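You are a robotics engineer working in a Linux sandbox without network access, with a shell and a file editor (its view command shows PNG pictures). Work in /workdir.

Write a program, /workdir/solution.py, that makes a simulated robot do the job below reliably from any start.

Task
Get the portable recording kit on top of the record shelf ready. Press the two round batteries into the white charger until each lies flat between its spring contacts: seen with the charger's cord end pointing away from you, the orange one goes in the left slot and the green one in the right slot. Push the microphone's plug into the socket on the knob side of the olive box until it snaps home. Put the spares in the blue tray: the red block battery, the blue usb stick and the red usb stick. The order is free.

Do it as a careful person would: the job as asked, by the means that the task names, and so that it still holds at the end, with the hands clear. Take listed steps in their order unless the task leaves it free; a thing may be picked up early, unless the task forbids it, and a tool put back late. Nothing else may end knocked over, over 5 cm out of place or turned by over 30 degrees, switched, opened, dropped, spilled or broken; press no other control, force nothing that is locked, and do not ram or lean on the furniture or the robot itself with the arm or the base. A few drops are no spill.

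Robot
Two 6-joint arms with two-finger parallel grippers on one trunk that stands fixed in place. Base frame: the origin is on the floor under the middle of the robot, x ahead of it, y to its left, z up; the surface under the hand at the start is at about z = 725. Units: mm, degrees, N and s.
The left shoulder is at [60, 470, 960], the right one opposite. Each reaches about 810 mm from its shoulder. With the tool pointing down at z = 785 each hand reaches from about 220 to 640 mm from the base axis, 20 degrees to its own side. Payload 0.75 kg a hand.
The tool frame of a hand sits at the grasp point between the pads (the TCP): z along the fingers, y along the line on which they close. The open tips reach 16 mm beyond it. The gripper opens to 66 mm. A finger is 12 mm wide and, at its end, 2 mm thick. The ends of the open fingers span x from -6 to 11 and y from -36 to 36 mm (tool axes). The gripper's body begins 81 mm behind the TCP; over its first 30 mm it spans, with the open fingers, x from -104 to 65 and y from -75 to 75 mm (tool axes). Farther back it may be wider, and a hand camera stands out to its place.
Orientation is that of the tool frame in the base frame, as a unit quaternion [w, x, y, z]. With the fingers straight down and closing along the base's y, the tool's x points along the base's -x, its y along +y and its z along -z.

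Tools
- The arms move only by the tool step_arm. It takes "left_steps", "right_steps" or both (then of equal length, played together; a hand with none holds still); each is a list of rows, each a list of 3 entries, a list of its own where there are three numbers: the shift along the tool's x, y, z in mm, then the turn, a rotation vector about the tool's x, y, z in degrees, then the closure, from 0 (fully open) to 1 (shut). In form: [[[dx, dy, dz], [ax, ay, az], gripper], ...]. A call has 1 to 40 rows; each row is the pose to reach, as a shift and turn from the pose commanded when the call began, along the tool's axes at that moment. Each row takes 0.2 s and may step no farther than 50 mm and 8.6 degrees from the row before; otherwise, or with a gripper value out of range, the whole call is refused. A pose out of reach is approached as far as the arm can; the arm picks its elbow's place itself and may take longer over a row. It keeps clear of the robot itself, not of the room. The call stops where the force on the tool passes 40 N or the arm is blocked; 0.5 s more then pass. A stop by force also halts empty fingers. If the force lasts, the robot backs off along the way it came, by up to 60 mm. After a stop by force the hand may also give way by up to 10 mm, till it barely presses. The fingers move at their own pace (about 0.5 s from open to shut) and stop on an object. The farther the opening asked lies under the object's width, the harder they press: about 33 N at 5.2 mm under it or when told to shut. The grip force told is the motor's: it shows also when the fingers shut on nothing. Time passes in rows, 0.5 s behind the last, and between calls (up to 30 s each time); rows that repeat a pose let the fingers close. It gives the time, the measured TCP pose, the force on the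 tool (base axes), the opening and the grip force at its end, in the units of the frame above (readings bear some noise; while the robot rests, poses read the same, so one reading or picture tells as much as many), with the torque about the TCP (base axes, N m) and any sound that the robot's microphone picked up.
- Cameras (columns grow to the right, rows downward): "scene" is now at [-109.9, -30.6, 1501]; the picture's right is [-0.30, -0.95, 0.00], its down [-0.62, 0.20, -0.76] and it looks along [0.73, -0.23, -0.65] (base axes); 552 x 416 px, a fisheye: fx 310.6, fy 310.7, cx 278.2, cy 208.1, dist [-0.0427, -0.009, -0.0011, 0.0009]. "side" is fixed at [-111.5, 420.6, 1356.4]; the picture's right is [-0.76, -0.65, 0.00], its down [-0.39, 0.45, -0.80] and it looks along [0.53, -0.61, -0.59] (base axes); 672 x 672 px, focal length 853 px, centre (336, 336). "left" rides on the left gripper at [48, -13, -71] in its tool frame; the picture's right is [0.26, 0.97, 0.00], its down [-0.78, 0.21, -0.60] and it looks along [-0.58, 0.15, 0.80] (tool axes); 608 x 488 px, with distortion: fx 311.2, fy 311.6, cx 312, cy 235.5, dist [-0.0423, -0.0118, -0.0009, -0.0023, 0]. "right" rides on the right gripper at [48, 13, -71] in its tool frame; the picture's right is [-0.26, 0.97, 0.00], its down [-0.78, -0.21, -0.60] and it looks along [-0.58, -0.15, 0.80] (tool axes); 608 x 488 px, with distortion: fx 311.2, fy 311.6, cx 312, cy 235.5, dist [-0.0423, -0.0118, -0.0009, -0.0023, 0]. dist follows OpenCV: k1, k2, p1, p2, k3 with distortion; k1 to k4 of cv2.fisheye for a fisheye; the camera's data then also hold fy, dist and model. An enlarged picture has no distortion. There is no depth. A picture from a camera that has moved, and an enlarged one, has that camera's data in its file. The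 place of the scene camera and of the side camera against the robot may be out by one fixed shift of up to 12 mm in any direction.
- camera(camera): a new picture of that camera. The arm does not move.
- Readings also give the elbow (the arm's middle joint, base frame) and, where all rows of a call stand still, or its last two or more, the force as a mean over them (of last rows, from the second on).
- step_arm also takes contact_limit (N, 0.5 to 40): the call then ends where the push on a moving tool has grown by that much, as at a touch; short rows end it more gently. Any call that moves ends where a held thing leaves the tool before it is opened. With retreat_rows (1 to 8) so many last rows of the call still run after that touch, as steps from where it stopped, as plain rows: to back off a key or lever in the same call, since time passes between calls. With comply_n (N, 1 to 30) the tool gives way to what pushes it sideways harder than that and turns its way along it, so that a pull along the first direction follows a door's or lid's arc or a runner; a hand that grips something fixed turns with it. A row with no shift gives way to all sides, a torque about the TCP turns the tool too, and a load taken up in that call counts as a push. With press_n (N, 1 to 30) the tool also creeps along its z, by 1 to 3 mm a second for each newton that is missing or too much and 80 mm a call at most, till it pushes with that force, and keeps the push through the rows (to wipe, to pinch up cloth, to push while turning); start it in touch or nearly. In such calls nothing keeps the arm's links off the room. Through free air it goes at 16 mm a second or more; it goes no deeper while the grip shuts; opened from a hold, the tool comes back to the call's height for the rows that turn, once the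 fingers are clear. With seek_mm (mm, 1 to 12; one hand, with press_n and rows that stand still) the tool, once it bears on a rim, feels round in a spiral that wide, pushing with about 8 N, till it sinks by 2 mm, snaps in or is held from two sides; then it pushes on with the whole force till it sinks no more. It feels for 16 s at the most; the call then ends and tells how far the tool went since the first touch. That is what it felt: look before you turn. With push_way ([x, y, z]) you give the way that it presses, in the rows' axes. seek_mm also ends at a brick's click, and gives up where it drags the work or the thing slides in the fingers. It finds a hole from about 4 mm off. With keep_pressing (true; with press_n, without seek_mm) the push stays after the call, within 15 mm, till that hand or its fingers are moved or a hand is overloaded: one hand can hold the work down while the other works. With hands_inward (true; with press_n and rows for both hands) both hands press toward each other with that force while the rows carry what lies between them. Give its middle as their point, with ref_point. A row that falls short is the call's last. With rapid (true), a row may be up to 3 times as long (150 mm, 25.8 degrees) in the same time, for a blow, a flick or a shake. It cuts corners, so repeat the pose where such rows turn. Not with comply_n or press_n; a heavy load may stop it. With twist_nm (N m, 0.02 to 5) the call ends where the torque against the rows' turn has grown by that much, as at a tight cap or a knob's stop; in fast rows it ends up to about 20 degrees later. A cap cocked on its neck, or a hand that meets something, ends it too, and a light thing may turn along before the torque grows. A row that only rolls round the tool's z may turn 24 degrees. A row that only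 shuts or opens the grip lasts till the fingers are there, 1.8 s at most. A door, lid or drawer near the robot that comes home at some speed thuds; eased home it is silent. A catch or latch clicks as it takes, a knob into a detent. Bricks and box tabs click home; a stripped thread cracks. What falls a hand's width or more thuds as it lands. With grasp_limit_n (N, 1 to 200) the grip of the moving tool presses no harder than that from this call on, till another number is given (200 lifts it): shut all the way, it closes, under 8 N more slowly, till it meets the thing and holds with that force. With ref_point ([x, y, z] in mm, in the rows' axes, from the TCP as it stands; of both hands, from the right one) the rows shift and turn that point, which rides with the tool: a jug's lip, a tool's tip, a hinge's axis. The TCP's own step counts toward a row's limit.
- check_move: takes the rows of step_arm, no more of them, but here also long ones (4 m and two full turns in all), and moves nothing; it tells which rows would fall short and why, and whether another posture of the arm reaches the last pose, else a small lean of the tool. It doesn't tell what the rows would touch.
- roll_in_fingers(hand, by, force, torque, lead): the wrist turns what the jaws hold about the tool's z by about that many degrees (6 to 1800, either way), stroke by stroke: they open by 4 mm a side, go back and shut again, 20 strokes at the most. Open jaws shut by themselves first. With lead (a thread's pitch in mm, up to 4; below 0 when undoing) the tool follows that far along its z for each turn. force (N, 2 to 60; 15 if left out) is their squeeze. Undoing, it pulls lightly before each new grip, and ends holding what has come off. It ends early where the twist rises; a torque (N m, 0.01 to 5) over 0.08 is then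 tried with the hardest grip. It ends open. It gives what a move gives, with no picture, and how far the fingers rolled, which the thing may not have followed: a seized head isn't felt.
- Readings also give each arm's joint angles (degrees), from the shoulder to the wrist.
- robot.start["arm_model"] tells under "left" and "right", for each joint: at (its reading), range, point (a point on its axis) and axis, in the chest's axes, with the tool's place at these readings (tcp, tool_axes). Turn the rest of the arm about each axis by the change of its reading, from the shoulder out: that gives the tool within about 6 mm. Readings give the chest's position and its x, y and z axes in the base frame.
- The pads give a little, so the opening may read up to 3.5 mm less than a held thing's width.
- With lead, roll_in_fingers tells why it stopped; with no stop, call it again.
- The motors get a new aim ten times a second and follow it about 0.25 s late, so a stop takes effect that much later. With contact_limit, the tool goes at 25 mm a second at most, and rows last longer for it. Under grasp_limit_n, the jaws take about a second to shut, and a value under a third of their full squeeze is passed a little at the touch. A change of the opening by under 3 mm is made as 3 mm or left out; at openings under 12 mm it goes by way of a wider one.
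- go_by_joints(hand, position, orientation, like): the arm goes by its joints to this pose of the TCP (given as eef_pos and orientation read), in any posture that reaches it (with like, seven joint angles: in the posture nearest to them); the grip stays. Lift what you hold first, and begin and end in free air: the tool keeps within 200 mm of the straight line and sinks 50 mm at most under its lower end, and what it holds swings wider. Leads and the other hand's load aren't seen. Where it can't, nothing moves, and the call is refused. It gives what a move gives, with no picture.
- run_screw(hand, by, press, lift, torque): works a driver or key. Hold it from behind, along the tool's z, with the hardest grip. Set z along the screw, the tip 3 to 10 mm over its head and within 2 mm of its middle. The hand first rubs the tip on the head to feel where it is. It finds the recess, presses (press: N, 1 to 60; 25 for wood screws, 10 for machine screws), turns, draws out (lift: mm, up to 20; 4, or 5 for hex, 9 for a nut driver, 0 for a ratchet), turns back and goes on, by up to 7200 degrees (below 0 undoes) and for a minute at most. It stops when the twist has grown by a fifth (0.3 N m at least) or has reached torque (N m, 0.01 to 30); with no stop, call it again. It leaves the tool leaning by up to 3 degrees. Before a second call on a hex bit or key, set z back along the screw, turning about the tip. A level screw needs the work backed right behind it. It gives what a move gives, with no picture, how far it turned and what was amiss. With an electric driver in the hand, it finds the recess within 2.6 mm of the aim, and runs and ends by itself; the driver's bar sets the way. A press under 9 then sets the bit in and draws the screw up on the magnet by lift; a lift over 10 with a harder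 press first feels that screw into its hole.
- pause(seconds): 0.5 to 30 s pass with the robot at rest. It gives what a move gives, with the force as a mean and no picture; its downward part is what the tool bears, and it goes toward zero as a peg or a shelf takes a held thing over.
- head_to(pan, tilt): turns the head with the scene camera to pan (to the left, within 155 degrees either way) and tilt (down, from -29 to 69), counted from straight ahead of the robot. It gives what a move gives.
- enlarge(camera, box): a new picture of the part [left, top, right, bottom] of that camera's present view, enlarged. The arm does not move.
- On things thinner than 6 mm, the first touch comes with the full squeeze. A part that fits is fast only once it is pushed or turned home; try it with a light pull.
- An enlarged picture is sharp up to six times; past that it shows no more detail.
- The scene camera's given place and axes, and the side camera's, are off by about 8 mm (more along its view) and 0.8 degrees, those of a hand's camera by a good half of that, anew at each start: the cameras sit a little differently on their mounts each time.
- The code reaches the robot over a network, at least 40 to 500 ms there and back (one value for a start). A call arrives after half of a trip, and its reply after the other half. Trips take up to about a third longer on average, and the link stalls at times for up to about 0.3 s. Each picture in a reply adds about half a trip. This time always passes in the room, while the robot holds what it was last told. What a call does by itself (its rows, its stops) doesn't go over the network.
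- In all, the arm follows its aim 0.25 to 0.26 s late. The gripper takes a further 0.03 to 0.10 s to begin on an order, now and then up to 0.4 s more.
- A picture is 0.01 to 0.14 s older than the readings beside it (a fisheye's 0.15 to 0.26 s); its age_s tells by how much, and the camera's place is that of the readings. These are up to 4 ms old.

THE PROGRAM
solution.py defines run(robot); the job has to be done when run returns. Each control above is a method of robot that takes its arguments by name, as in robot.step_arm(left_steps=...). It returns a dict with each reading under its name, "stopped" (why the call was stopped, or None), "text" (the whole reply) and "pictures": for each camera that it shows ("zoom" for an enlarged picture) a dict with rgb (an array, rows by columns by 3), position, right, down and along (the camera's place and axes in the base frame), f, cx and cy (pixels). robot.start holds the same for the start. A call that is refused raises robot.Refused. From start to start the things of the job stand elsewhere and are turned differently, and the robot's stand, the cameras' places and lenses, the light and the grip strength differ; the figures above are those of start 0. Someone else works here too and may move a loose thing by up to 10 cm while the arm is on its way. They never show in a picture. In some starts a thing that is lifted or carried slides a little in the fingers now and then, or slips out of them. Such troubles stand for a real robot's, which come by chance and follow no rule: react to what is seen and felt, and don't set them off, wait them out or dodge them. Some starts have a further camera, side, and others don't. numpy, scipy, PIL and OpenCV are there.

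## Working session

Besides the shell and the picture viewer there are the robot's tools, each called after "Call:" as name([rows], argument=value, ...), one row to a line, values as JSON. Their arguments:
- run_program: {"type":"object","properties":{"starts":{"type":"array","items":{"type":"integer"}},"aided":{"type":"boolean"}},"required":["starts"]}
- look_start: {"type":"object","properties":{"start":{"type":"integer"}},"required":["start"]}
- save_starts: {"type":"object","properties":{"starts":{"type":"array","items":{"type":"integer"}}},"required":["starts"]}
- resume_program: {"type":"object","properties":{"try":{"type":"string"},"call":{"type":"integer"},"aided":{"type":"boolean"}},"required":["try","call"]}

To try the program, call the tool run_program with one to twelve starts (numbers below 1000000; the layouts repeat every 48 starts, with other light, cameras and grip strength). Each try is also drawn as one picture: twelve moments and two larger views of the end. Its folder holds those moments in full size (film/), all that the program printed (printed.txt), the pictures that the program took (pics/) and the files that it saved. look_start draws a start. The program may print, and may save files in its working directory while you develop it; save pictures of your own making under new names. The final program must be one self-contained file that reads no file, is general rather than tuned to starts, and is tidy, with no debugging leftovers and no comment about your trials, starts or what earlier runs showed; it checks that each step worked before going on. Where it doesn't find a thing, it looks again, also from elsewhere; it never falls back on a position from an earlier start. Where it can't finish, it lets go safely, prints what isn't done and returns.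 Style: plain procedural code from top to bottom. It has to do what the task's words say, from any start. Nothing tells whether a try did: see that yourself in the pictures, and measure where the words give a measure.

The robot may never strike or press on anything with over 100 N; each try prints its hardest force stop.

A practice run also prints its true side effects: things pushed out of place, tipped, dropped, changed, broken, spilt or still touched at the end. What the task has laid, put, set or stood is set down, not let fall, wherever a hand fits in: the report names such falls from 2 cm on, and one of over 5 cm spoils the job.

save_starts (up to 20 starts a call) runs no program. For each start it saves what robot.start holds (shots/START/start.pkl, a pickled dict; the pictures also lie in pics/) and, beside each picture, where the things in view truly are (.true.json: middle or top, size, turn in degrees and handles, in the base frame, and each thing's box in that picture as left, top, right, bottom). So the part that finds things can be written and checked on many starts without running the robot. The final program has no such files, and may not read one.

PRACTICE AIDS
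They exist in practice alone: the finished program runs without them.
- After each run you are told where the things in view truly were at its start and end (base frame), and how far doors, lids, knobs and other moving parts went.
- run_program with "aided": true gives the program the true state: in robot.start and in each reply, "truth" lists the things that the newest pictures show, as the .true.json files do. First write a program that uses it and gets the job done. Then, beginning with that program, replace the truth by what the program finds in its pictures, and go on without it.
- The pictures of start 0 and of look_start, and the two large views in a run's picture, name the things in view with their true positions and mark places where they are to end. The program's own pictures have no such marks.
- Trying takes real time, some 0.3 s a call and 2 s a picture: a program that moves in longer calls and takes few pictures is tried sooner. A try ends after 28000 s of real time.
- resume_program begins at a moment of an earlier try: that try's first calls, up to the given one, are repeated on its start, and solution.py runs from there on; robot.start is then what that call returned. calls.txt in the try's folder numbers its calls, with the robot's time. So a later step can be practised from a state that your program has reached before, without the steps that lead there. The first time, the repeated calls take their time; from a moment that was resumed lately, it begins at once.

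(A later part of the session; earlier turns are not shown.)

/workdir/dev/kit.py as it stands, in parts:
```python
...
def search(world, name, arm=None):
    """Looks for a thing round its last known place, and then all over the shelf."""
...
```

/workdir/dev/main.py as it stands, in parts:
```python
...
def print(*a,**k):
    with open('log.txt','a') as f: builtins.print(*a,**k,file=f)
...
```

Call:
run_program(starts=[3,4,7,8,11,12,13,16], aided=true)

```text
start 3: the program ran to its end; ended at 624 s after 277 calls; force stops 0; side effects: none; picture: runs/045_start3/film.png
truly, at the start (base frame, mm): rechargeable battery middle [372.0, 61.0, 732.0], turned 29.0 degrees; first charger slot top [449.0, -57.0, 743.0], turned 90.0 degrees; rechargeable battery middle [275.0, -75.0, 732.0], turned 92.0 degrees; second charger slot top [411.0, -57.0, 743.0], turned 90.0 degrees; usb stick middle [351.0, 140.0, 729.0], turned 90.0 degrees; blue battery tray middle [504.0, 199.0, 732.0], turned 36.0 degrees; usb stick middle [571.0, 70.0, 729.0], turned 90.0 degrees; block battery middle [294.0, 121.0, 749.0], turned -39.0 degrees; microphone plug middle [358.0, -200.0, 731.0], turned 90.0 degrees; interface input socket middle [457.0, -164.0, 748.0], turned -90.0 degrees; battery charger middle [430.0, -50.0, 739.0], turned -180.0 degrees; interface gain knob middle [449.0, -200.0, 748.0], turned to 135.0 degrees (shut 0.0, open 270.0); interface volume knob middle [449.0, -280.0, 753.0], turned to 135.0 degrees (shut 0.0, open 270.0); olive audio interface middle [520.0, -230.0, 751.0], turned -90.0 degrees; charger mains cord middle [542.0, -115.0, 729.0]; microphone cord middle [419.0, -322.0, 742.0]
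truly, at the end (base frame, mm): rechargeable battery middle [450.0, -60.0, 750.0], turned -89.0 degrees; first charger slot top [449.0, -60.0, 743.0], turned 90.0 degrees; rechargeable battery middle [413.0, -60.0, 750.0], turned -90.0 degrees; second charger slot top [412.0, -60.0, 743.0], turned 90.0 degrees; usb stick middle [479.0, 178.0, 733.0], turned -145.0 degrees; blue battery tray middle [509.0, 197.0, 732.0], turned 35.0 degrees; usb stick middle [532.0, 216.0, 733.0], turned 36.0 degrees; block battery middle [511.0, 184.0, 753.0], turned -55.0 degrees; microphone plug middle [439.0, -167.0, 747.0], turned -87.0 degrees; interface input socket middle [459.0, -166.0, 747.0], turned -87.0 degrees; microphone cord middle [401.0, -332.0, 740.0]; headphones middle [450.0, 410.0, 762.0], turned 90.0 degrees; interface volume knob middle [457.0, -282.0, 752.0], turned to 135.0 degrees (shut 0.0, open 270.0); interface gain knob middle [452.0, -202.0, 747.0], turned to 135.0 degrees (shut 0.0, open 270.0); microphone middle [521.0, -465.0, 744.0], turned 87.0 degrees; olive audio interface middle [525.0, -228.0, 751.0], turned -87.0 degrees
truly, parts that move: interface gain knob turns from 0 (shut) to 270 (open) degrees: 135 at the start, 135 to 135 on the way, 135 at the end; interface volume knob turns from 0 (shut) to 270 (open) degrees: 135 at the start, 135 to 135 on the way, 135 at the end
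277 The recording kit is ready.

start 4: the program ran to its end; ended at 574 s after 280 calls; force stops 1, the hardest at 40 N; side effects: none; picture: runs/045_start4/film.png
truly, at the start (base frame, mm): rechargeable battery middle [347.0, -101.0, 732.0], turned 9.0 degrees; first charger slot top [449.0, -57.0, 743.0], turned 90.0 degrees; rechargeable battery middle [374.0, 49.0, 732.0], turned 41.0 degrees; second charger slot top [411.0, -57.0, 743.0], turned 90.0 degrees; usb stick middle [351.0, 140.0, 729.0], turned 90.0 degrees; blue battery tray middle [486.0, 194.0, 732.0], turned 95.0 degrees; usb stick middle [571.0, 70.0, 729.0], turned 90.0 degrees; block battery middle [427.0, 57.0, 749.0], turned -21.0 degrees; microphone plug middle [358.0, -200.0, 731.0], turned 90.0 degrees; interface input socket middle [457.0, -164.0, 748.0], turned -90.0 degrees; battery charger middle [430.0, -50.0, 739.0], turned -180.0 degrees; interface gain knob middle [449.0, -200.0, 748.0], turned to 135.0 degrees (shut 0.0, open 270.0); interface volume knob middle [449.0, -280.0, 753.0], turned to 135.0 degrees (shut 0.0, open 270.0); olive audio interface middle [520.0, -230.0, 751.0], turned -90.0 degrees; microphone cord middle [419.0, -322.0, 742.0]; charger mains cord middle [542.0, -115.0, 729.0]
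truly, at the end (base frame, mm): rechargeable battery middle [449.0, -59.0, 750.0], turned -90.0 degrees; first charger slot top [448.0, -58.0, 743.0], turned 90.0 degrees; rechargeable battery middle [411.0, -59.0, 750.0], turned -89.0 degrees; second charger slot top [410.0, -58.0, 743.0], turned 90.0 degrees; usb stick middle [486.0, 230.0, 733.0], turned 95.0 degrees; blue battery tray middle [489.0, 194.0, 732.0], turned 95.0 degrees; usb stick middle [494.0, 158.0, 733.0], turned 95.0 degrees; block battery middle [507.0, 196.0, 753.0], turned 94.0 degrees; microphone plug middle [440.0, -161.0, 748.0], turned -88.0 degrees; interface input socket middle [460.0, -160.0, 748.0], turned -88.0 degrees; microphone cord middle [403.0, -327.0, 740.0]; headphones middle [450.0, 410.0, 762.0], turned 90.0 degrees; interface volume knob middle [457.0, -276.0, 752.0], turned to 135.0 degrees (shut 0.0, open 270.0); interface gain knob middle [453.0, -196.0, 748.0], turned to 135.0 degrees (shut 0.0, open 270.0); microphone middle [521.0, -465.0, 744.0], turned 87.0 degrees; olive audio interface middle [526.0, -223.0, 751.0], turned -88.0 degrees
truly, parts that move: interface gain knob turns from 0 (shut) to 270 (open) degrees: 135 at the start, 135 to 135 on the way, 135 at the end; interface volume knob turns from 0 (shut) to 270 (open) degrees: 135 at the start, 135 to 135 on the way, 135 at the end
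280 The recording kit is ready.

start 7: the program ran to its end; ended at 559 s after 272 calls; force stops 0; side effects: none; picture: runs/045_start7/film.png
truly, at the start (base frame, mm): rechargeable battery middle [280.0, -41.0, 732.0], turned -177.0 degrees; first charger slot top [449.0, -57.0, 743.0], turned 90.0 degrees; rechargeable battery middle [272.0, 12.0, 732.0], turned -166.0 degrees; second charger slot top [411.0, -57.0, 743.0], turned 90.0 degrees; usb stick middle [351.0, 140.0, 729.0], turned 90.0 degrees; blue battery tray middle [494.0, 191.0, 732.0], turned 13.0 degrees; usb stick middle [571.0, 70.0, 729.0], turned 90.0 degrees; block battery middle [360.0, -28.0, 749.0], turned -14.0 degrees; microphone plug middle [358.0, -200.0, 731.0], turned 90.0 degrees; interface input socket middle [457.0, -164.0, 748.0], turned -90.0 degrees; battery charger middle [430.0, -50.0, 739.0], turned 180.0 degrees; interface gain knob middle [449.0, -200.0, 748.0], turned to 135.0 degrees (shut 0.0, open 270.0); interface volume knob middle [449.0, -280.0, 753.0], turned to 135.0 degrees (shut 0.0, open 270.0); olive audio interface middle [520.0, -230.0, 751.0], turned -90.0 degrees; microphone cord middle [419.0, -322.0, 742.0]; charger mains cord middle [542.0, -115.0, 729.0]
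truly, at the end (base frame, mm): rechargeable battery middle [447.0, -62.0, 750.0], turned -89.0 degrees; first charger slot top [448.0, -62.0, 743.0], turned 90.0 degrees; rechargeable battery middle [411.0, -62.0, 750.0], turned 88.0 degrees; second charger slot top [410.0, -62.0, 743.0], turned 90.0 degrees; usb stick middle [533.0, 197.0, 733.0], turned -166.0 degrees; blue battery tray middle [496.0, 189.0, 732.0], turned 14.0 degrees; usb stick middle [469.0, 181.0, 733.0], turned 14.0 degrees; block battery middle [505.0, 178.0, 753.0], turned -60.0 degrees; microphone plug middle [434.0, -168.0, 747.0], turned -87.0 degrees; interface input socket middle [454.0, -167.0, 747.0], turned -87.0 degrees; microphone cord middle [401.0, -332.0, 740.0]; headphones middle [450.0, 410.0, 762.0], turned 90.0 degrees; interface volume knob middle [452.0, -284.0, 752.0], turned to 135.0 degrees (shut 0.0, open 270.0); interface gain knob middle [447.0, -204.0, 747.0], turned to 135.0 degrees (shut 0.0, open 270.0); microphone middle [521.0, -465.0, 744.0], turned 87.0 degrees; olive audio interface middle [520.0, -230.0, 751.0], turned -87.0 degrees
truly, parts that move: interface gain knob turns from 0 (shut) to 270 (open) degrees: 135 at the start, 135 to 135 on the way, 135 at the end; interface volume knob turns from 0 (shut) to 270 (open) degrees: 135 at the start, 135 to 135 on the way, 135 at the end
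272 The recording kit is ready.

start 8: the program ran to its end; ended at 548 s after 270 calls; force stops 1, the hardest at 40 N; side effects: none; picture: runs/045_start8/film.png
truly, at the start (base frame, mm): rechargeable battery middle [262.0, -183.0, 732.0], turned 102.0 degrees; first charger slot top [449.0, -107.0, 743.0], turned 90.0 degrees; rechargeable battery middle [348.0, -192.0, 732.0], turned 92.0 degrees; second charger slot top [411.0, -107.0, 743.0], turned 90.0 degrees; usb stick middle [351.0, 90.0, 729.0], turned 90.0 degrees; blue battery tray middle [497.0, 164.0, 732.0], turned -75.0 degrees; usb stick middle [571.0, 20.0, 729.0], turned 90.0 degrees; block battery middle [357.0, 150.0, 749.0], turned 78.0 degrees; microphone plug middle [358.0, -250.0, 731.0], turned 90.0 degrees; interface input socket middle [457.0, -214.0, 748.0], turned -90.0 degrees; interface volume knob middle [449.0, -330.0, 753.0], turned to 135.0 degrees (shut 0.0, open 270.0); interface gain knob middle [449.0, -250.0, 748.0], turned to 135.0 degrees (shut 0.0, open 270.0); microphone cord middle [419.0, -372.0, 742.0]; olive audio interface middle [520.0, -280.0, 751.0], turned -90.0 degrees; battery charger middle [430.0, -100.0, 739.0], turned 180.0 degrees; headphones middle [450.0, 360.0, 762.0], turned 90.0 degrees
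truly, at the end (base frame, mm): rechargeable battery middle [445.0, -112.0, 750.0], turned 91.0 degrees; first charger slot top [444.0, -111.0, 743.0], turned 91.0 degrees; rechargeable battery middle [405.0, -113.0, 750.0], turned 91.0 degrees; second charger slot top [406.0, -112.0, 743.0], turned 91.0 degrees; usb stick middle [490.0, 197.0, 733.0], turned -76.0 degrees; blue battery tray middle [500.0, 163.0, 732.0], turned -75.0 degrees; usb stick middle [506.0, 131.0, 733.0], turned 104.0 degrees; block battery middle [512.0, 164.0, 753.0], turned -166.0 degrees; microphone plug middle [436.0, -211.0, 748.0], turned -87.0 degrees; interface input socket middle [456.0, -210.0, 748.0], turned -87.0 degrees; microphone cord middle [401.0, -378.0, 740.0]; interface volume knob middle [454.0, -326.0, 752.0], turned to 135.0 degrees (shut 0.0, open 270.0); headphones middle [450.0, 360.0, 762.0], turned 90.0 degrees; interface gain knob middle [450.0, -246.0, 748.0], turned to 135.0 degrees (shut 0.0, open 270.0); olive audio interface middle [523.0, -272.0, 751.0], turned -87.0 degrees; microphone middle [521.0, -515.0, 744.0], turned 87.0 degrees
truly, parts that move: interface volume knob turns from 0 (shut) to 270 (open) degrees: 135 at the start, 135 to 135 on the way, 135 at the end; interface gain knob turns from 0 (shut) to 270 (open) degrees: 135 at the start, 135 to 135 on the way, 135 at the end
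270 The recording kit is ready.

start 11: the program ran to its end; ended at 616 s after 258 calls; force stops 1, the hardest at 40 N; side effects: none; picture: runs/045_start11/film.png
truly, at the start (base frame, mm): rechargeable battery middle [301.0, -107.0, 732.0], turned 67.0 degrees; first charger slot top [449.0, -57.0, 743.0], turned 90.0 degrees; rechargeable battery middle [279.0, -12.0, 732.0], turned -150.0 degrees; second charger slot top [411.0, -57.0, 743.0], turned 90.0 degrees; usb stick middle [351.0, 140.0, 729.0], turned 90.0 degrees; blue battery tray middle [469.0, 183.0, 732.0], turned -76.0 degrees; usb stick middle [571.0, 70.0, 729.0], turned 90.0 degrees; block battery middle [351.0, 84.0, 749.0], turned 26.0 degrees; microphone plug middle [358.0, -200.0, 731.0], turned 90.0 degrees; interface input socket middle [457.0, -164.0, 748.0], turned -90.0 degrees; interface gain knob middle [449.0, -200.0, 748.0], turned to 135.0 degrees (shut 0.0, open 270.0); battery charger middle [430.0, -50.0, 739.0], turned 180.0 degrees; interface volume knob middle [449.0, -280.0, 753.0], turned to 135.0 degrees (shut 0.0, open 270.0); olive audio interface middle [520.0, -230.0, 751.0], turned -90.0 degrees; microphone cord middle [419.0, -322.0, 742.0]; charger mains cord middle [542.0, -115.0, 729.0]
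truly, at the end (base frame, mm): rechargeable battery middle [447.0, -62.0, 750.0], turned -89.0 degrees; first charger slot top [447.0, -61.0, 743.0], turned 90.0 degrees; rechargeable battery middle [411.0, -61.0, 750.0], turned 90.0 degrees; second charger slot top [409.0, -61.0, 743.0], turned 90.0 degrees; usb stick middle [460.0, 216.0, 733.0], turned -76.0 degrees; blue battery tray middle [469.0, 183.0, 732.0], turned -76.0 degrees; usb stick middle [479.0, 147.0, 733.0], turned 105.0 degrees; block battery middle [489.0, 187.0, 753.0], turned 104.0 degrees; microphone plug middle [439.0, -162.0, 748.0], turned -87.0 degrees; interface input socket middle [459.0, -161.0, 748.0], turned -87.0 degrees; microphone cord middle [402.0, -328.0, 740.0]; headphones middle [450.0, 410.0, 762.0], turned 90.0 degrees; interface volume knob middle [456.0, -277.0, 752.0], turned to 135.0 degrees (shut 0.0, open 270.0); interface gain knob middle [452.0, -197.0, 748.0], turned to 135.0 degrees (shut 0.0, open 270.0); microphone middle [521.0, -465.0, 744.0], turned 87.0 degrees; olive audio interface middle [525.0, -224.0, 751.0], turned -87.0 degrees
truly, parts that move: interface gain knob turns from 0 (shut) to 270 (open) degrees: 135 at the start, 135 to 135 on the way, 135 at the end; interface volume knob turns from 0 (shut) to 270 (open) degrees: 135 at the start, 135 to 135 on the way, 135 at the end
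258 The recording kit is ready.

start 12: the program ran to its end; ended at 519 s after 265 calls; force stops 1, the hardest at 40 N; side effects: none; picture: runs/045_start12/film.png
truly, at the start (base frame, mm): rechargeable battery middle [303.0, -144.0, 732.0], turned 47.0 degrees; first charger slot top [449.0, -107.0, 743.0], turned 90.0 degrees; rechargeable battery middle [268.0, 79.0, 732.0], turned 88.0 degrees; second charger slot top [411.0, -107.0, 743.0], turned 90.0 degrees; usb stick middle [351.0, 90.0, 729.0], turned 90.0 degrees; blue battery tray middle [468.0, 89.0, 732.0], turned -81.0 degrees; usb stick middle [571.0, 20.0, 729.0], turned 90.0 degrees; block battery middle [342.0, -83.0, 749.0], turned 149.0 degrees; microphone plug middle [358.0, -250.0, 731.0], turned 90.0 degrees; interface input socket middle [457.0, -214.0, 748.0], turned -90.0 degrees; battery charger middle [430.0, -100.0, 739.0], turned -180.0 degrees; interface gain knob middle [449.0, -250.0, 748.0], turned to 135.0 degrees (shut 0.0, open 270.0); interface volume knob middle [449.0, -330.0, 753.0], turned to 135.0 degrees (shut 0.0, open 270.0); microphone cord middle [419.0, -372.0, 742.0]; olive audio interface middle [520.0, -280.0, 751.0], turned -90.0 degrees; charger mains plug middle [594.0, -100.0, 736.0], turned 90.0 degrees
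truly, at the end (base frame, mm): rechargeable battery middle [450.0, -109.0, 750.0], turned -89.0 degrees; first charger slot top [449.0, -110.0, 743.0], turned 90.0 degrees; rechargeable battery middle [413.0, -110.0, 750.0], turned -89.0 degrees; second charger slot top [411.0, -110.0, 743.0], turned 90.0 degrees; usb stick middle [472.0, 60.0, 733.0], turned 100.0 degrees; blue battery tray middle [467.0, 89.0, 732.0], turned -81.0 degrees; usb stick middle [464.0, 120.0, 733.0], turned 101.0 degrees; block battery middle [478.0, 88.0, 753.0], turned -170.0 degrees; microphone plug middle [439.0, -212.0, 748.0], turned -86.0 degrees; interface input socket middle [459.0, -211.0, 748.0], turned -86.0 degrees; microphone cord middle [402.0, -378.0, 740.0]; interface volume knob middle [458.0, -327.0, 752.0], turned to 135.0 degrees (shut 0.0, open 270.0); headphones middle [450.0, 360.0, 762.0], turned 90.0 degrees; interface gain knob middle [453.0, -247.0, 748.0], turned to 135.0 degrees (shut 0.0, open 270.0); olive audio interface middle [526.0, -273.0, 751.0], turned -86.0 degrees; microphone middle [521.0, -515.0, 744.0], turned 87.0 degrees
truly, parts that move: interface gain knob turns from 0 (shut) to 270 (open) degrees: 135 at the start, 135 to 135 on the way, 135 at the end; interface volume knob turns from 0 (shut) to 270 (open) degrees: 135 at the start, 135 to 135 on the way, 135 at the end
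265 The recording kit is ready.

start 13: the program ran to its end; ended at 661 s after 273 calls; force stops 1, the hardest at 40 N; side effects: none; picture: runs/045_start13/film.png
truly, at the start (base frame, mm): rechargeable battery middle [324.0, -112.0, 732.0], turned -96.0 degrees; first charger slot top [449.0, -57.0, 743.0], turned 90.0 degrees; rechargeable battery middle [285.0, -66.0, 732.0], turned -110.0 degrees; second charger slot top [411.0, -57.0, 743.0], turned 90.0 degrees; usb stick middle [351.0, 140.0, 729.0], turned 90.0 degrees; blue battery tray middle [527.0, 143.0, 732.0], turned -176.0 degrees; usb stick middle [571.0, 70.0, 729.0], turned 90.0 degrees; block battery middle [278.0, 102.0, 749.0], turned -79.0 degrees; microphone plug middle [358.0, -200.0, 731.0], turned 90.0 degrees; interface input socket middle [457.0, -164.0, 748.0], turned -90.0 degrees; interface gain knob middle [449.0, -200.0, 748.0], turned to 135.0 degrees (shut 0.0, open 270.0); battery charger middle [430.0, -50.0, 739.0], turned 180.0 degrees; interface volume knob middle [449.0, -280.0, 753.0], turned to 135.0 degrees (shut 0.0, open 270.0); olive audio interface middle [520.0, -230.0, 751.0], turned -90.0 degrees; microphone cord middle [419.0, -322.0, 742.0]; charger mains cord middle [542.0, -115.0, 729.0]
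truly, at the end (base frame, mm): rechargeable battery middle [448.0, -63.0, 750.0], turned 91.0 degrees; first charger slot top [448.0, -63.0, 743.0], turned 90.0 degrees; rechargeable battery middle [412.0, -63.0, 750.0], turned 89.0 degrees; second charger slot top [411.0, -63.0, 743.0], turned 90.0 degrees; usb stick middle [551.0, 145.0, 733.0], turned -176.0 degrees; blue battery tray middle [528.0, 142.0, 732.0], turned -176.0 degrees; usb stick middle [493.0, 139.0, 733.0], turned 4.0 degrees; block battery middle [523.0, 130.0, 753.0], turned 94.0 degrees; microphone plug middle [437.0, -161.0, 748.0], turned -87.0 degrees; interface input socket middle [457.0, -160.0, 748.0], turned -87.0 degrees; microphone cord middle [402.0, -328.0, 740.0]; headphones middle [450.0, 410.0, 762.0], turned 90.0 degrees; interface volume knob middle [455.0, -276.0, 752.0], turned to 135.0 degrees (shut 0.0, open 270.0); interface gain knob middle [451.0, -197.0, 748.0], turned to 135.0 degrees (shut 0.0, open 270.0); microphone middle [521.0, -465.0, 744.0], turned 87.0 degrees; olive audio interface middle [524.0, -222.0, 751.0], turned -87.0 degrees
truly, parts that move: interface gain knob turns from 0 (shut) to 270 (open) degrees: 135 at the start, 135 to 135 on the way, 135 at the end; interface volume knob turns from 0 (shut) to 270 (open) degrees: 135 at the start, 135 to 135 on the way, 135 at the end
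139 the blue usb stick has been moved
273 The recording kit is ready.

start 16: the program ran to its end; ended at 626 s after 270 calls; force stops 1, the hardest at 40 N; side effects: none; picture: runs/045_start16/film.png
truly, at the start (base frame, mm): rechargeable battery middle [309.0, -196.0, 732.0], turned 0.0 degrees; first charger slot top [449.0, -107.0, 743.0], turned 90.0 degrees; rechargeable battery middle [369.0, 33.0, 732.0], turned -12.0 degrees; second charger slot top [411.0, -107.0, 743.0], turned 90.0 degrees; usb stick middle [351.0, 90.0, 729.0], turned 90.0 degrees; blue battery tray middle [485.0, 103.0, 732.0], turned -171.0 degrees; usb stick middle [571.0, 20.0, 729.0], turned 90.0 degrees; block battery middle [281.0, -1.0, 749.0], turned -4.0 degrees; microphone plug middle [358.0, -250.0, 731.0], turned 90.0 degrees; interface input socket middle [457.0, -214.0, 748.0], turned -90.0 degrees; interface gain knob middle [449.0, -250.0, 748.0], turned to 135.0 degrees (shut 0.0, open 270.0); battery charger middle [430.0, -100.0, 739.0], turned -180.0 degrees; interface volume knob middle [449.0, -330.0, 753.0], turned to 135.0 degrees (shut 0.0, open 270.0); olive audio interface middle [520.0, -280.0, 751.0], turned -90.0 degrees; microphone cord middle [419.0, -372.0, 742.0]; charger mains cord middle [542.0, -165.0, 729.0]
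truly, at the end (base frame, mm): rechargeable battery middle [447.0, -110.0, 750.0], turned 92.0 degrees; first charger slot top [448.0, -110.0, 743.0], turned 90.0 degrees; rechargeable battery middle [412.0, -111.0, 750.0], turned -90.0 degrees; second charger slot top [410.0, -111.0, 743.0], turned 90.0 degrees; usb stick middle [454.0, 95.0, 733.0], turned 8.0 degrees; blue battery tray middle [489.0, 100.0, 732.0], turned -171.0 degrees; usb stick middle [518.0, 107.0, 733.0], turned 10.0 degrees; block battery middle [490.0, 93.0, 753.0], turned 83.0 degrees; microphone plug middle [438.0, -211.0, 748.0], turned -86.0 degrees; interface input socket middle [458.0, -210.0, 748.0], turned -86.0 degrees; microphone cord middle [403.0, -377.0, 740.0]; interface volume knob middle [457.0, -326.0, 752.0], turned to 135.0 degrees (shut 0.0, open 270.0); headphones middle [450.0, 360.0, 762.0], turned 90.0 degrees; interface gain knob middle [452.0, -246.0, 748.0], turned to 135.0 degrees (shut 0.0, open 270.0); olive audio interface middle [525.0, -272.0, 751.0], turned -86.0 degrees; microphone middle [521.0, -515.0, 744.0], turned 87.0 degrees
truly, parts that move: interface gain knob turns from 0 (shut) to 270 (open) degrees: 135 at the start, 135 to 135 on the way, 135 at the end; interface volume knob turns from 0 (shut) to 270 (open) degrees: 135 at the start, 135 to 135 on the way, 135 at the end
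270 The recording kit is ready.
```

```bash
cd /workdir && cat > dev/summ.py <<'EOF'
import sys,glob,re,numpy as np
for d in sorted(glob.glob('/workdir/runs/%s_*'%sys.argv[1])):
    L=open(d+'/log.txt').read().splitlines()
    nums=lambda s:[float(x) for x in re.findall(r'-?\d+\.?\d*(?:e-?\d+)?',s)]
    out=[d.split('/')[-1]]
    out.append('costs '+' '.join(re.search(r' ([lr]) c(\d+)',l).group(1)+re.search(r' ([lr]) c(\d+)',l).group(2)+('R' if 'RELAY' in l else '') for l in L if 'BRING' in l))
    loads=[l for l in L if ' load ' in l]
    out.append('load '+' '.join('%.2f/%.1f/%.0f'%(nums(l)[1],np.linalg.norm(nums(l.split('moved')[1])[:3]),np.linalg.norm(nums(l.split('moved')[1])[3:6])) for l in loads))
    out.append('pushes %d'%sum(' push ' in l for l in L))
    see=[(nums(l.split('True')[1])[0],l.split('see')[1].split('True')[0].strip()) for l in L if ' see ' in l and 'True' in l]
    out.append('min see %s'%sorted(see)[:2]);out.append('false %s'%[l.split('False')[0].strip() for l in L if ' see ' in l and 'False' in l])
    out.append('slot '+' '.join('%.2f'%nums(l)[1] for l in L if ' slot ' in l))
    out.append('sits '+' '.join('%.2f'%nums(l)[1] for l in L if ' sits ' in l))
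    out+= [l.strip()[:150] for l in L if ('   #' in l and 'snap' not in l) or ('shift' in l and 'None' in l)]
    print(' | '.join(out))
EOF
python3 dev/summ.py 045
```

```text
045_start11 | costs l21 r16 r16 l6 l0 r2 r2 | load 0.66/1.0/1 0.55/0.3/2 0.54/1.4/2 0.63/0.4/1 0.72/1.2/0 0.55/1.9/3 | pushes 1 | min see [(0.58, 'plug'), (0.59, 'plug')] | false [] | slot 0.86 0.90 0.83 0.95 | sits 0.53
045_start12 | costs l40 r17 r16 l6 l3 r4 r3 | load 0.65/1.1/1 0.52/0.3/2 0.55/1.2/1 0.76/0.5/9 0.77/1.5/3 0.44/0.4/2 | pushes 1 | min see [(0.48, 'plug'), (0.48, 'tray')] | false [] | slot 0.78 0.89 0.73 0.92 | sits 0.56
045_start13 | costs l16 r16 r16 l7 l7 l0 r3 r3 | load 0.76/3.6/8 0.46/1.8/2 0.48/2.0/2 0.87/2.0/2 0.87/1.8/2 0.52/2.8/1 | pushes 1 | min see [(0.62, 'plug'), (0.63, 'box')] | false ['139 see blue usb stick', '143 see blue usb stick'] | slot 0.86 0.86 0.87 0.95 | sits 0.62
045_start16 | costs l44 r16 r17 l6 l0 r4 r4 | load 0.73/2.1/8 0.52/1.3/1 0.56/0.2/1 0.76/2.0/9 0.82/0.7/3 0.55/0.8/3 | pushes 1 | min see [(0.56, 'plug'), (0.58, 'tray')] | false [] | slot 0.82 0.82 0.79 0.92 | sits 0.45
045_start3 | costs l20 r22 r16 l6 l0 r2 r2 | load 0.75/2.5/8 0.77/0.2/1 0.45/0.2/3 0.54/1.0/3 0.65/0.4/5 0.67/0.7/1 0.45/0.4/2 | pushes 1 | min see [(0.55, 'plug'), (0.55, 'plug')] | false ['61 see tray'] | slot 0.75 0.89 0.68 0.92 | sits 0.50
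045_start4 | costs l16 r16 r17 l6 l0 r3 r3 | load 0.71/0.5/2 0.75/2.6/6 0.58/0.7/2 0.51/0.5/1 0.77/1.5/8 0.86/0.2/1 0.38/0.4/0 | pushes 1 | min see [(0.49, 'plug'), (0.55, 'tray')] | false ['64 see tray'] | slot 0.83 0.86 0.78 0.92 | sits 0.57
045_start7 | costs l19 r16 r16 l6 l0 r3 r3 | load 0.74/0.5/10 0.76/0.4/0 0.55/0.8/2 0.56/1.3/2 0.75/0.6/6 0.84/2.3/5 0.51/0.4/5 | pushes 1 | min see [(0.52, 'plug'), (0.53, 'plug')] | false ['61 see tray'] | slot 0.81 0.80 0.71 0.93 | sits 0.65
045_start8 | costs l38 r16 r16 l7 l0 r4 r4 | load 0.75/2.4/8 0.49/0.1/1 0.53/0.1/1 0.71/1.8/6 0.61/0.5/2 0.51/1.2/2 | pushes 1 | min see [(0.35, 'tray'), (0.5, 'plug')] | false [] | slot 0.77 0.93 0.81 0.95 | sits 0.55
```

Call:
run_program(starts=[17,18,19,20,21,22,23,24,27,28,29,30], aided=true)

```text
start 17: the simulator could not run this start; take another

start 18: the simulator could not run this start; take another

start 19: the program ran to its end; ended at 612 s after 278 calls; force stops 1, the hardest at 40 N; side effects: none; picture: runs/046_start19/film.png
truly, at the start (base frame, mm): rechargeable battery middle [316.0, -42.0, 732.0], turned 119.0 degrees; first charger slot top [449.0, -57.0, 743.0], turned 90.0 degrees; rechargeable battery middle [286.0, 123.0, 732.0], turned -121.0 degrees; second charger slot top [411.0, -57.0, 743.0], turned 90.0 degrees; usb stick middle [351.0, 140.0, 729.0], turned 90.0 degrees; blue battery tray middle [446.0, 221.0, 732.0], turned 8.0 degrees; usb stick middle [571.0, 70.0, 729.0], turned 90.0 degrees; block battery middle [298.0, 186.0, 749.0], turned -22.0 degrees; microphone plug middle [358.0, -200.0, 731.0], turned 90.0 degrees; interface input socket middle [457.0, -164.0, 748.0], turned -90.0 degrees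; interface gain knob middle [449.0, -200.0, 748.0], turned to 135.0 degrees (shut 0.0, open 270.0); interface volume knob middle [449.0, -280.0, 753.0], turned to 135.0 degrees (shut 0.0, open 270.0); olive audio interface middle [520.0, -230.0, 751.0], turned -90.0 degrees; microphone cord middle [419.0, -322.0, 742.0]; battery charger middle [430.0, -50.0, 739.0], turned -180.0 degrees; charger mains cord middle [542.0, -115.0, 729.0]
truly, at the end (base frame, mm): rechargeable battery middle [450.0, -60.0, 750.0], turned -89.0 degrees; first charger slot top [449.0, -61.0, 743.0], turned 91.0 degrees; rechargeable battery middle [411.0, -61.0, 750.0], turned 89.0 degrees; second charger slot top [411.0, -62.0, 743.0], turned 91.0 degrees; usb stick middle [416.0, 213.0, 733.0], turned -172.0 degrees; blue battery tray middle [449.0, 220.0, 732.0], turned 8.0 degrees; usb stick middle [486.0, 226.0, 733.0], turned 8.0 degrees; block battery middle [451.0, 202.0, 753.0], turned 9.0 degrees; microphone plug middle [439.0, -162.0, 748.0], turned -86.0 degrees; interface input socket middle [459.0, -161.0, 748.0], turned -86.0 degrees; microphone cord middle [402.0, -329.0, 740.0]; headphones middle [450.0, 410.0, 762.0], turned 90.0 degrees; interface volume knob middle [458.0, -277.0, 752.0], turned to 135.0 degrees (shut 0.0, open 270.0); interface gain knob middle [453.0, -197.0, 748.0], turned to 135.0 degrees (shut 0.0, open 270.0); microphone middle [521.0, -465.0, 744.0], turned 87.0 degrees; olive audio interface middle [526.0, -223.0, 751.0], turned -86.0 degrees
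truly, parts that move: interface gain knob turns from 0 (shut) to 270 (open) degrees: 135 at the start, 135 to 135 on the way, 135 at the end; interface volume knob turns from 0 (shut) to 270 (open) degrees: 135 at the start, 135 to 135 on the way, 135 at the end
77 the orange battery is not where it was
278 The recording kit is ready.

start 20: the simulator could not run this start; take another

start 21: the simulator could not run this start; take another

start 22: the simulator could not run this start; take another

start 23: the simulator could not run this start; take another

start 24: the program ran to its end; ended at 614 s after 280 calls; force stops 1, the hardest at 40 N; side effects: none; picture: runs/046_start24/film.png
truly, at the start (base frame, mm): rechargeable battery middle [443.0, -150.0, 732.0], turned -68.0 degrees; first charger slot top [499.0, -57.0, 743.0], turned 90.0 degrees; rechargeable battery middle [371.0, -131.0, 732.0], turned 91.0 degrees; second charger slot top [461.0, -57.0, 743.0], turned 90.0 degrees; usb stick middle [401.0, 140.0, 729.0], turned 90.0 degrees; blue battery tray middle [547.0, 213.0, 732.0], turned -131.0 degrees; usb stick middle [621.0, 70.0, 729.0], turned 90.0 degrees; block battery middle [335.0, 132.0, 749.0], turned -88.0 degrees; microphone plug middle [408.0, -200.0, 731.0], turned 90.0 degrees; interface volume knob middle [499.0, -280.0, 753.0], turned to 135.0 degrees (shut 0.0, open 270.0); interface gain knob middle [499.0, -200.0, 748.0], turned to 135.0 degrees (shut 0.0, open 270.0); microphone cord middle [469.0, -322.0, 742.0]; olive audio interface middle [570.0, -230.0, 751.0], turned -90.0 degrees; battery charger middle [480.0, -50.0, 739.0], turned 180.0 degrees; charger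 mains cord middle [592.0, -115.0, 729.0]; microphone middle [571.0, -465.0, 744.0], turned 87.0 degrees
truly, at the end (base frame, mm): rechargeable battery middle [500.0, -61.0, 750.0], turned 90.0 degrees; first charger slot top [499.0, -60.0, 743.0], turned 90.0 degrees; rechargeable battery middle [462.0, -61.0, 750.0], turned -90.0 degrees; second charger slot top [462.0, -60.0, 743.0], turned 90.0 degrees; usb stick middle [571.0, 239.0, 733.0], turned 48.0 degrees; blue battery tray middle [548.0, 212.0, 732.0], turned -131.0 degrees; usb stick middle [525.0, 184.0, 733.0], turned 34.0 degrees; block battery middle [553.0, 209.0, 753.0], turned -118.0 degrees; microphone plug middle [488.0, -164.0, 748.0], turned -87.0 degrees; interface input socket middle [508.0, -163.0, 748.0], turned -87.0 degrees; microphone cord middle [451.0, -330.0, 740.0]; headphones middle [500.0, 410.0, 762.0], turned 90.0 degrees; interface volume knob middle [505.0, -280.0, 752.0], turned to 135.0 degrees (shut 0.0, open 270.0); interface gain knob middle [501.0, -200.0, 748.0], turned to 135.0 degrees (shut 0.0, open 270.0); microphone middle [571.0, -465.0, 744.0], turned 87.0 degrees; olive audio interface middle [574.0, -226.0, 751.0], turned -87.0 degrees
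truly, parts that move: interface volume knob turns from 0 (shut) to 270 (open) degrees: 135 at the start, 135 to 135 on the way, 135 at the end; interface gain knob turns from 0 (shut) to 270 (open) degrees: 135 at the start, 135 to 135 on the way, 135 at the end
280 The recording kit is ready.

start 27: the simulator could not run this start; take another

start 28: the simulator could not run this start; take another

start 29: the program ran to its end; ended at 582 s after 271 calls; force stops 1, the hardest at 40 N; side effects: none; picture: runs/046_start29/film.png
truly, at the start (base frame, mm): rechargeable battery middle [358.0, 2.0, 732.0], turned -96.0 degrees; first charger slot top [449.0, -7.0, 743.0], turned 90.0 degrees; rechargeable battery middle [307.0, 114.0, 732.0], turned -109.0 degrees; second charger slot top [411.0, -7.0, 743.0], turned 90.0 degrees; usb stick middle [351.0, 190.0, 729.0], turned 90.0 degrees; blue battery tray middle [440.0, 140.0, 732.0], turned 90.0 degrees; usb stick middle [571.0, 120.0, 729.0], turned 90.0 degrees; block battery middle [365.0, 148.0, 749.0], turned -19.0 degrees; microphone plug middle [358.0, -150.0, 731.0], turned 90.0 degrees; interface input socket middle [457.0, -114.0, 748.0], turned -90.0 degrees; battery charger middle [430.0, 0.0, 739.0], turned 180.0 degrees; interface gain knob middle [449.0, -150.0, 748.0], turned to 135.0 degrees (shut 0.0, open 270.0); headphones middle [450.0, 460.0, 762.0], turned 90.0 degrees; interface volume knob middle [449.0, -230.0, 753.0], turned to 135.0 degrees (shut 0.0, open 270.0); microphone cord middle [419.0, -272.0, 742.0]; olive audio interface middle [520.0, -180.0, 751.0], turned -90.0 degrees
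truly, at the end (base frame, mm): rechargeable battery middle [448.0, -12.0, 750.0], turned -90.0 degrees; first charger slot top [448.0, -11.0, 743.0], turned 90.0 degrees; rechargeable battery middle [411.0, -12.0, 750.0], turned 90.0 degrees; second charger slot top [410.0, -11.0, 743.0], turned 90.0 degrees; usb stick middle [452.0, 154.0, 733.0], turned 1.0 degrees; blue battery tray middle [444.0, 137.0, 732.0], turned 90.0 degrees; usb stick middle [444.0, 101.0, 733.0], turned 90.0 degrees; block battery middle [425.0, 137.0, 753.0], turned 90.0 degrees; microphone plug middle [439.0, -115.0, 748.0], turned -87.0 degrees; interface input socket middle [458.0, -114.0, 748.0], turned -87.0 degrees; microphone cord middle [401.0, -280.0, 740.0]; headphones middle [450.0, 460.0, 762.0], turned 90.0 degrees; interface volume knob middle [455.0, -230.0, 752.0], turned to 135.0 degrees (shut 0.0, open 270.0); microphone middle [521.0, -415.0, 744.0], turned 87.0 degrees; interface gain knob middle [452.0, -150.0, 748.0], turned to 135.0 degrees (shut 0.0, open 270.0); olive audio interface middle [524.0, -177.0, 751.0], turned -87.0 degrees
truly, parts that move: interface gain knob turns from 0 (shut) to 270 (open) degrees: 135 at the start, 135 to 135 on the way, 135 at the end; interface volume knob turns from 0 (shut) to 270 (open) degrees: 135 at the start, 135 to 135 on the way, 135 at the end
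271 The recording kit is ready.

start 30: the program ran to its end; ended at 600 s after 267 calls; force stops 1, the hardest at 40 N; side effects: none; picture: runs/046_start30/film.png
truly, at the start (base frame, mm): rechargeable battery middle [353.0, -94.0, 732.0], turned 133.0 degrees; first charger slot top [449.0, -57.0, 743.0], turned 90.0 degrees; rechargeable battery middle [314.0, -24.0, 732.0], turned -39.0 degrees; second charger slot top [411.0, -57.0, 743.0], turned 90.0 degrees; usb stick middle [351.0, 140.0, 729.0], turned 90.0 degrees; blue battery tray middle [477.0, 96.0, 732.0], turned -92.0 degrees; usb stick middle [571.0, 70.0, 729.0], turned 90.0 degrees; block battery middle [273.0, 147.0, 749.0], turned 113.0 degrees; microphone plug middle [358.0, -200.0, 731.0], turned 90.0 degrees; interface input socket middle [457.0, -164.0, 748.0], turned -90.0 degrees; interface gain knob middle [449.0, -200.0, 748.0], turned to 135.0 degrees (shut 0.0, open 270.0); battery charger middle [430.0, -50.0, 739.0], turned 180.0 degrees; headphones middle [450.0, 410.0, 762.0], turned 90.0 degrees; interface volume knob middle [449.0, -280.0, 753.0], turned to 135.0 degrees (shut 0.0, open 270.0); olive audio interface middle [520.0, -230.0, 751.0], turned -90.0 degrees; microphone cord middle [419.0, -322.0, 742.0]
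truly, at the end (base frame, mm): rechargeable battery middle [447.0, -60.0, 750.0], turned -90.0 degrees; first charger slot top [447.0, -60.0, 743.0], turned 90.0 degrees; rechargeable battery middle [410.0, -59.0, 750.0], turned 90.0 degrees; second charger slot top [410.0, -60.0, 743.0], turned 90.0 degrees; usb stick middle [479.0, 129.0, 733.0], turned 89.0 degrees; blue battery tray middle [480.0, 93.0, 732.0], turned -91.0 degrees; usb stick middle [479.0, 56.0, 733.0], turned 88.0 degrees; block battery middle [499.0, 93.0, 753.0], turned 88.0 degrees; microphone plug middle [438.0, -161.0, 748.0], turned -87.0 degrees; interface input socket middle [458.0, -160.0, 748.0], turned -87.0 degrees; microphone cord middle [402.0, -328.0, 740.0]; headphones middle [450.0, 410.0, 762.0], turned 90.0 degrees; interface volume knob middle [456.0, -277.0, 752.0], turned to 135.0 degrees (shut 0.0, open 270.0); interface gain knob middle [452.0, -197.0, 748.0], turned to 135.0 degrees (shut 0.0, open 270.0); microphone middle [521.0, -465.0, 744.0], turned 87.0 degrees; olive audio interface middle [524.0, -223.0, 751.0], turned -87.0 degrees
truly, parts that move: interface gain knob turns from 0 (shut) to 270 (open) degrees: 135 at the start, 135 to 135 on the way, 135 at the end; interface volume knob turns from 0 (shut) to 270 (open) degrees: 135 at the start, 135 to 135 on the way, 135 at the end
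267 The recording kit is ready.
```

```bash
cd /workdir && python3 dev/summ.py 046
```

```text
046_start17 | costs l16 | load  | pushes 0 | min see [(0.55, 'plug'), (0.61, 'box')] | false [] | slot  | sits 
046_start18 | costs l25 | load  | pushes 0 | min see [(0.51, 'plug'), (0.65, 'green battery')] | false [] | slot  | sits 
046_start19 | costs l15 r16 r16 r19 l6 l0 r3 r3 | load 0.77/2.2/9 0.52/1.1/2 0.40/0.8/3 0.65/0.9/2 0.81/0.4/0 0.55/1.0/2 | pushes 1 | min see [(0.59, 'charger'), (0.6, 'plug')] | false ['77 see orange battery', '77 see orange battery', '87 see orange battery'] | slot 0.87 0.89 0.69 0.92 | sits 0.53Traceback (most recent call last):
  File "/workdir/dev/summ.py", line 3, in <module>
    L=open(d+'/log.txt').read().splitlines()
      ~~~~^^^^^^^^^^^^^^
FileNotFoundError: [Errno 2] No such file or directory: '/workdir/runs/046_start20/log.txt'
```

```bash
cd /workdir && free -m; df -h /workdir /tmp | cat; nproc; du -sh runs; for s in 17 18 20 21 22 23 27 28; do echo == $s; ls runs/046_start$s | head -30 | tr '\n' ' '; tail -2 runs/046_start$s/calls.txt 2>/dev/null | cut -c1-200; tail -2 runs/046_start$s/log.txt 2>/dev/null | cut -c1-200; done; ls -la --time-style=full-iso runs/046_start17 runs/046_start19 | head -40
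```

```text
               total        used        free      shared  buff/cache   available
Mem:            3984         354        3304          13         552        3630
Swap:              0           0           0
Filesystem      Size  Used Avail Use% Mounted on
/dev/vda        252G  5.1G   77G   7% /
/dev/vda        252G  5.1G   77G   7% /
2
3.2G	runs
== 17
log.txt pics printed.txt snap49.pkl solution.py    49 see plug True 0.55 0.13 [ 364.26 -194.37  732.62] [ 6.26  5.63  1.62 -1.85]
49 t 93.4 BRING red usb stick l c16 y1 l30 g32 
== 18
log.txt pics printed.txt snap49.pkl solution.py    49 see plug True 0.51 0.14 [ 355.54 -199.27  733.29] [-2.46  0.73  2.29  0.44]
49 t 97.8 BRING red usb stick l c25 y0 l30 g32 
== 20
pics printed.txt solution.py == 21
log.txt pics printed.txt snap49.pkl solution.py    49 see plug True 0.49 0.15 [ 356.43 -249.14  731.89] [-1.57  0.86  0.89  1.56]
49 t 96.4 BRING red usb stick l c40 y-9 l40 g35 
== 22
pics printed.txt solution.py == 23
log.txt pics printed.txt snap49.pkl solution.py    49 see plug True 0.50 0.15 [ 361.07 -199.88  731.09] [3.07 0.12 0.09 2.43]
49 t 94.8 BRING red usb stick l c20 y0 l30 g32 
== 27
pics printed.txt solution.py == 28
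pics printed.txt solution.py runs/046_start17:
total 148
drwxr-xr-x  4 agent agent   4096 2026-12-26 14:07:29.681068189 +0000 .
drwxr-xr-x 77 agent agent   4096 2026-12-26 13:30:16.160973983 +0000 ..
drwxr-xr-x  2 agent agent   4096 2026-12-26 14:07:31.319646106 +0000 .link
-rw-r--r--  1 agent agent    952 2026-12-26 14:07:31.309068258 +0000 log.txt
drwxr-xr-x  2 agent agent   4096 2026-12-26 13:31:29.225378187 +0000 pics
-rw-r--r--  1 agent agent      0 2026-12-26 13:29:05.312942243 +0000 printed.txt
-rw-r--r--  1 agent agent 125821 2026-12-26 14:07:29.684154046 +0000 snap49.pkl
-rw-r--r--  1 agent agent    126 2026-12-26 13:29:04.735314789 +0000 solution.py

runs/046_start19:
total 61432
drwxr-xr-x  4 agent agent     4096 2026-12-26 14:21:33.609103785 +0000 .
drwxr-xr-x 77 agent agent     4096 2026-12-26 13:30:16.160973983 +0000 ..
-rw-r--r--  1 agent agent     5568 1970-01-01 00:00:00.000000000 +0000 calls.txt
drwxr-xr-x  2 agent agent     4096 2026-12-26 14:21:33.457103778 +0000 film
-rw-r--r--  1 agent agent  1197498 1970-01-01 00:00:00.000000000 +0000 film.png
-rw-r--r--  1 agent agent     6012 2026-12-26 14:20:44.801101726 +0000 log.txt
drwxr-xr-x  2 agent agent     4096 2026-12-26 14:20:38.238450794 +0000 pics
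-rw-r--r--  1 agent agent       74 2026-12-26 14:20:44.769101725 +0000 printed.txt
-rw-r--r--  1 agent agent   125934 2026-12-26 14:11:06.917926524 +0000 snap119.pkl
-rw-r--r--  1 agent agent   126069 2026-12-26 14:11:29.413078301 +0000 snap129.pkl
-rw-r--r--  1 agent agent   125988 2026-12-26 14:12:49.332255246 +0000 snap152.pkl
-rw-r--r--  1 agent agent   126042 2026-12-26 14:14:12.037265311 +0000 snap178.pkl
-rw-r--r--  1 agent agent   126096 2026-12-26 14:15:20.229620656 +0000 snap200.pkl
-rw-r--r--  1 agent agent   126171 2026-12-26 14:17:02.836029146 +0000 snap226.pkl
-rw-r--r--  1 agent agent   126282 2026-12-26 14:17:27.305148698 +0000 snap234.pkl
-rw-r--r--  1 agent agent   125821 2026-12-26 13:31:24.707830995 +0000 snap49.pkl
-rw-r--r--  1 agent agent   125880 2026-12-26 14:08:49.539710993 +0000 snap73.pkl
-rw-r--r--  1 agent agent   125904 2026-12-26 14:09:08.818726873 +0000 snap78.pkl
-rw-r--r--  1 agent agent   125880 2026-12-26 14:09:35.503078139 +0000 snap87.pkl
-rw-r--r--  1 agent agent   126027 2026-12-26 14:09:56.458082847 +0000 snap96.pkl
-rw-r--r--  1 agent agent      126 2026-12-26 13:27:55.555187928 +0000 solution.py
-rw-r--r--  1 agent agent    64615 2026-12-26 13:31:59.864978357 +0000 v000.jpg
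-rw-r--r--  1 agent agent    72533 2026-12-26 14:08:12.271116327 +0000 v001.jpg
-rw-r--r--  1 agent agent    76830 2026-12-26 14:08:12.295546644 +0000 v002.jpg
-rw-r--r--  1 agent agent    77707 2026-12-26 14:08:49.499441294 +0000 v003.jpg
-rw-r--r--  1 agent agent    72845 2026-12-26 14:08:49.507817410 +0000 v004.jpg
-rw-r--r--  1 agent agent    76606 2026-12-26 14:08:49.531157947 +0000 v005.jpg
```

```bash
cd /workdir && dmesg 2>/dev/null | tail -5; cat dev/data.py | head -60; cat dev/hook.py
```

```text
from show import *
import glob
def run_views(run):
    """views of a run, all placed with the final calibration"""
    V=pickle.load(open(f'/workdir/runs/{run}/views.pkl','rb'))
    snaps=sorted(glob.glob(f'/workdir/runs/{run}/snap*.pkl'),key=lambda p:int(p.split('snap')[-1][:-4]))
    w=pickle.load(open(snaps[0],'rb'));arms={a['name']:a for a in w['arms']}
    out=[]
    for v in V:
        f=fresh(v);f['arm']=arms[v['arm']['name']];f['wood']=f['arm']['wood'];place_view(f);f.update(n=v['n'],truth=v['truth'],load=v['load']);out.append(f)
    return w,out
RUNS=['037_start5','037_start9','037_start14','041_start10','041_start25','041_start26','041_start34']
import pickle, numpy as np, traceback
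np.set_printoptions(precision=2,suppress=True,linewidth=200)
class Spy:
    def __init__(s,robot):
        s.r=robot;s.start=robot.start;s.Refused=robot.Refused;s.log=[]
    def __getattr__(s,n):
        f=getattr(s.r,n)
        def g(**k):
            r=f(**k);s.log.append((n,k,r));return r
        return g
KEEP=('rgb','gap','lens','focal','centre','q','tcp','tool','place','axes','tag')
def slim(v):
    d={k:v[k] for k in KEEP if k in v}; d['arm']=slimarm(v['arm']); return d
def slimarm(a): return {k:v for k,v in a.items() if k not in('robot','view','reply','world')}
def dump(name,o): pickle.dump(o,open(name,'wb'))

def load_arms(robot,saved):
    from kit import take_readings
    arms=[]
    for a in saved:
        a=dict(a);a['robot']=robot;take_readings(a,robot.start);arms.append(a)
    return arms
def save_state(arms,extra=None,name='state.pkl'):
    dump(name,([slimarm(a) for a in arms],extra))
def truth(reply,name):
    return [t for t in reply.get('truth',[]) if name in t['name']]
```

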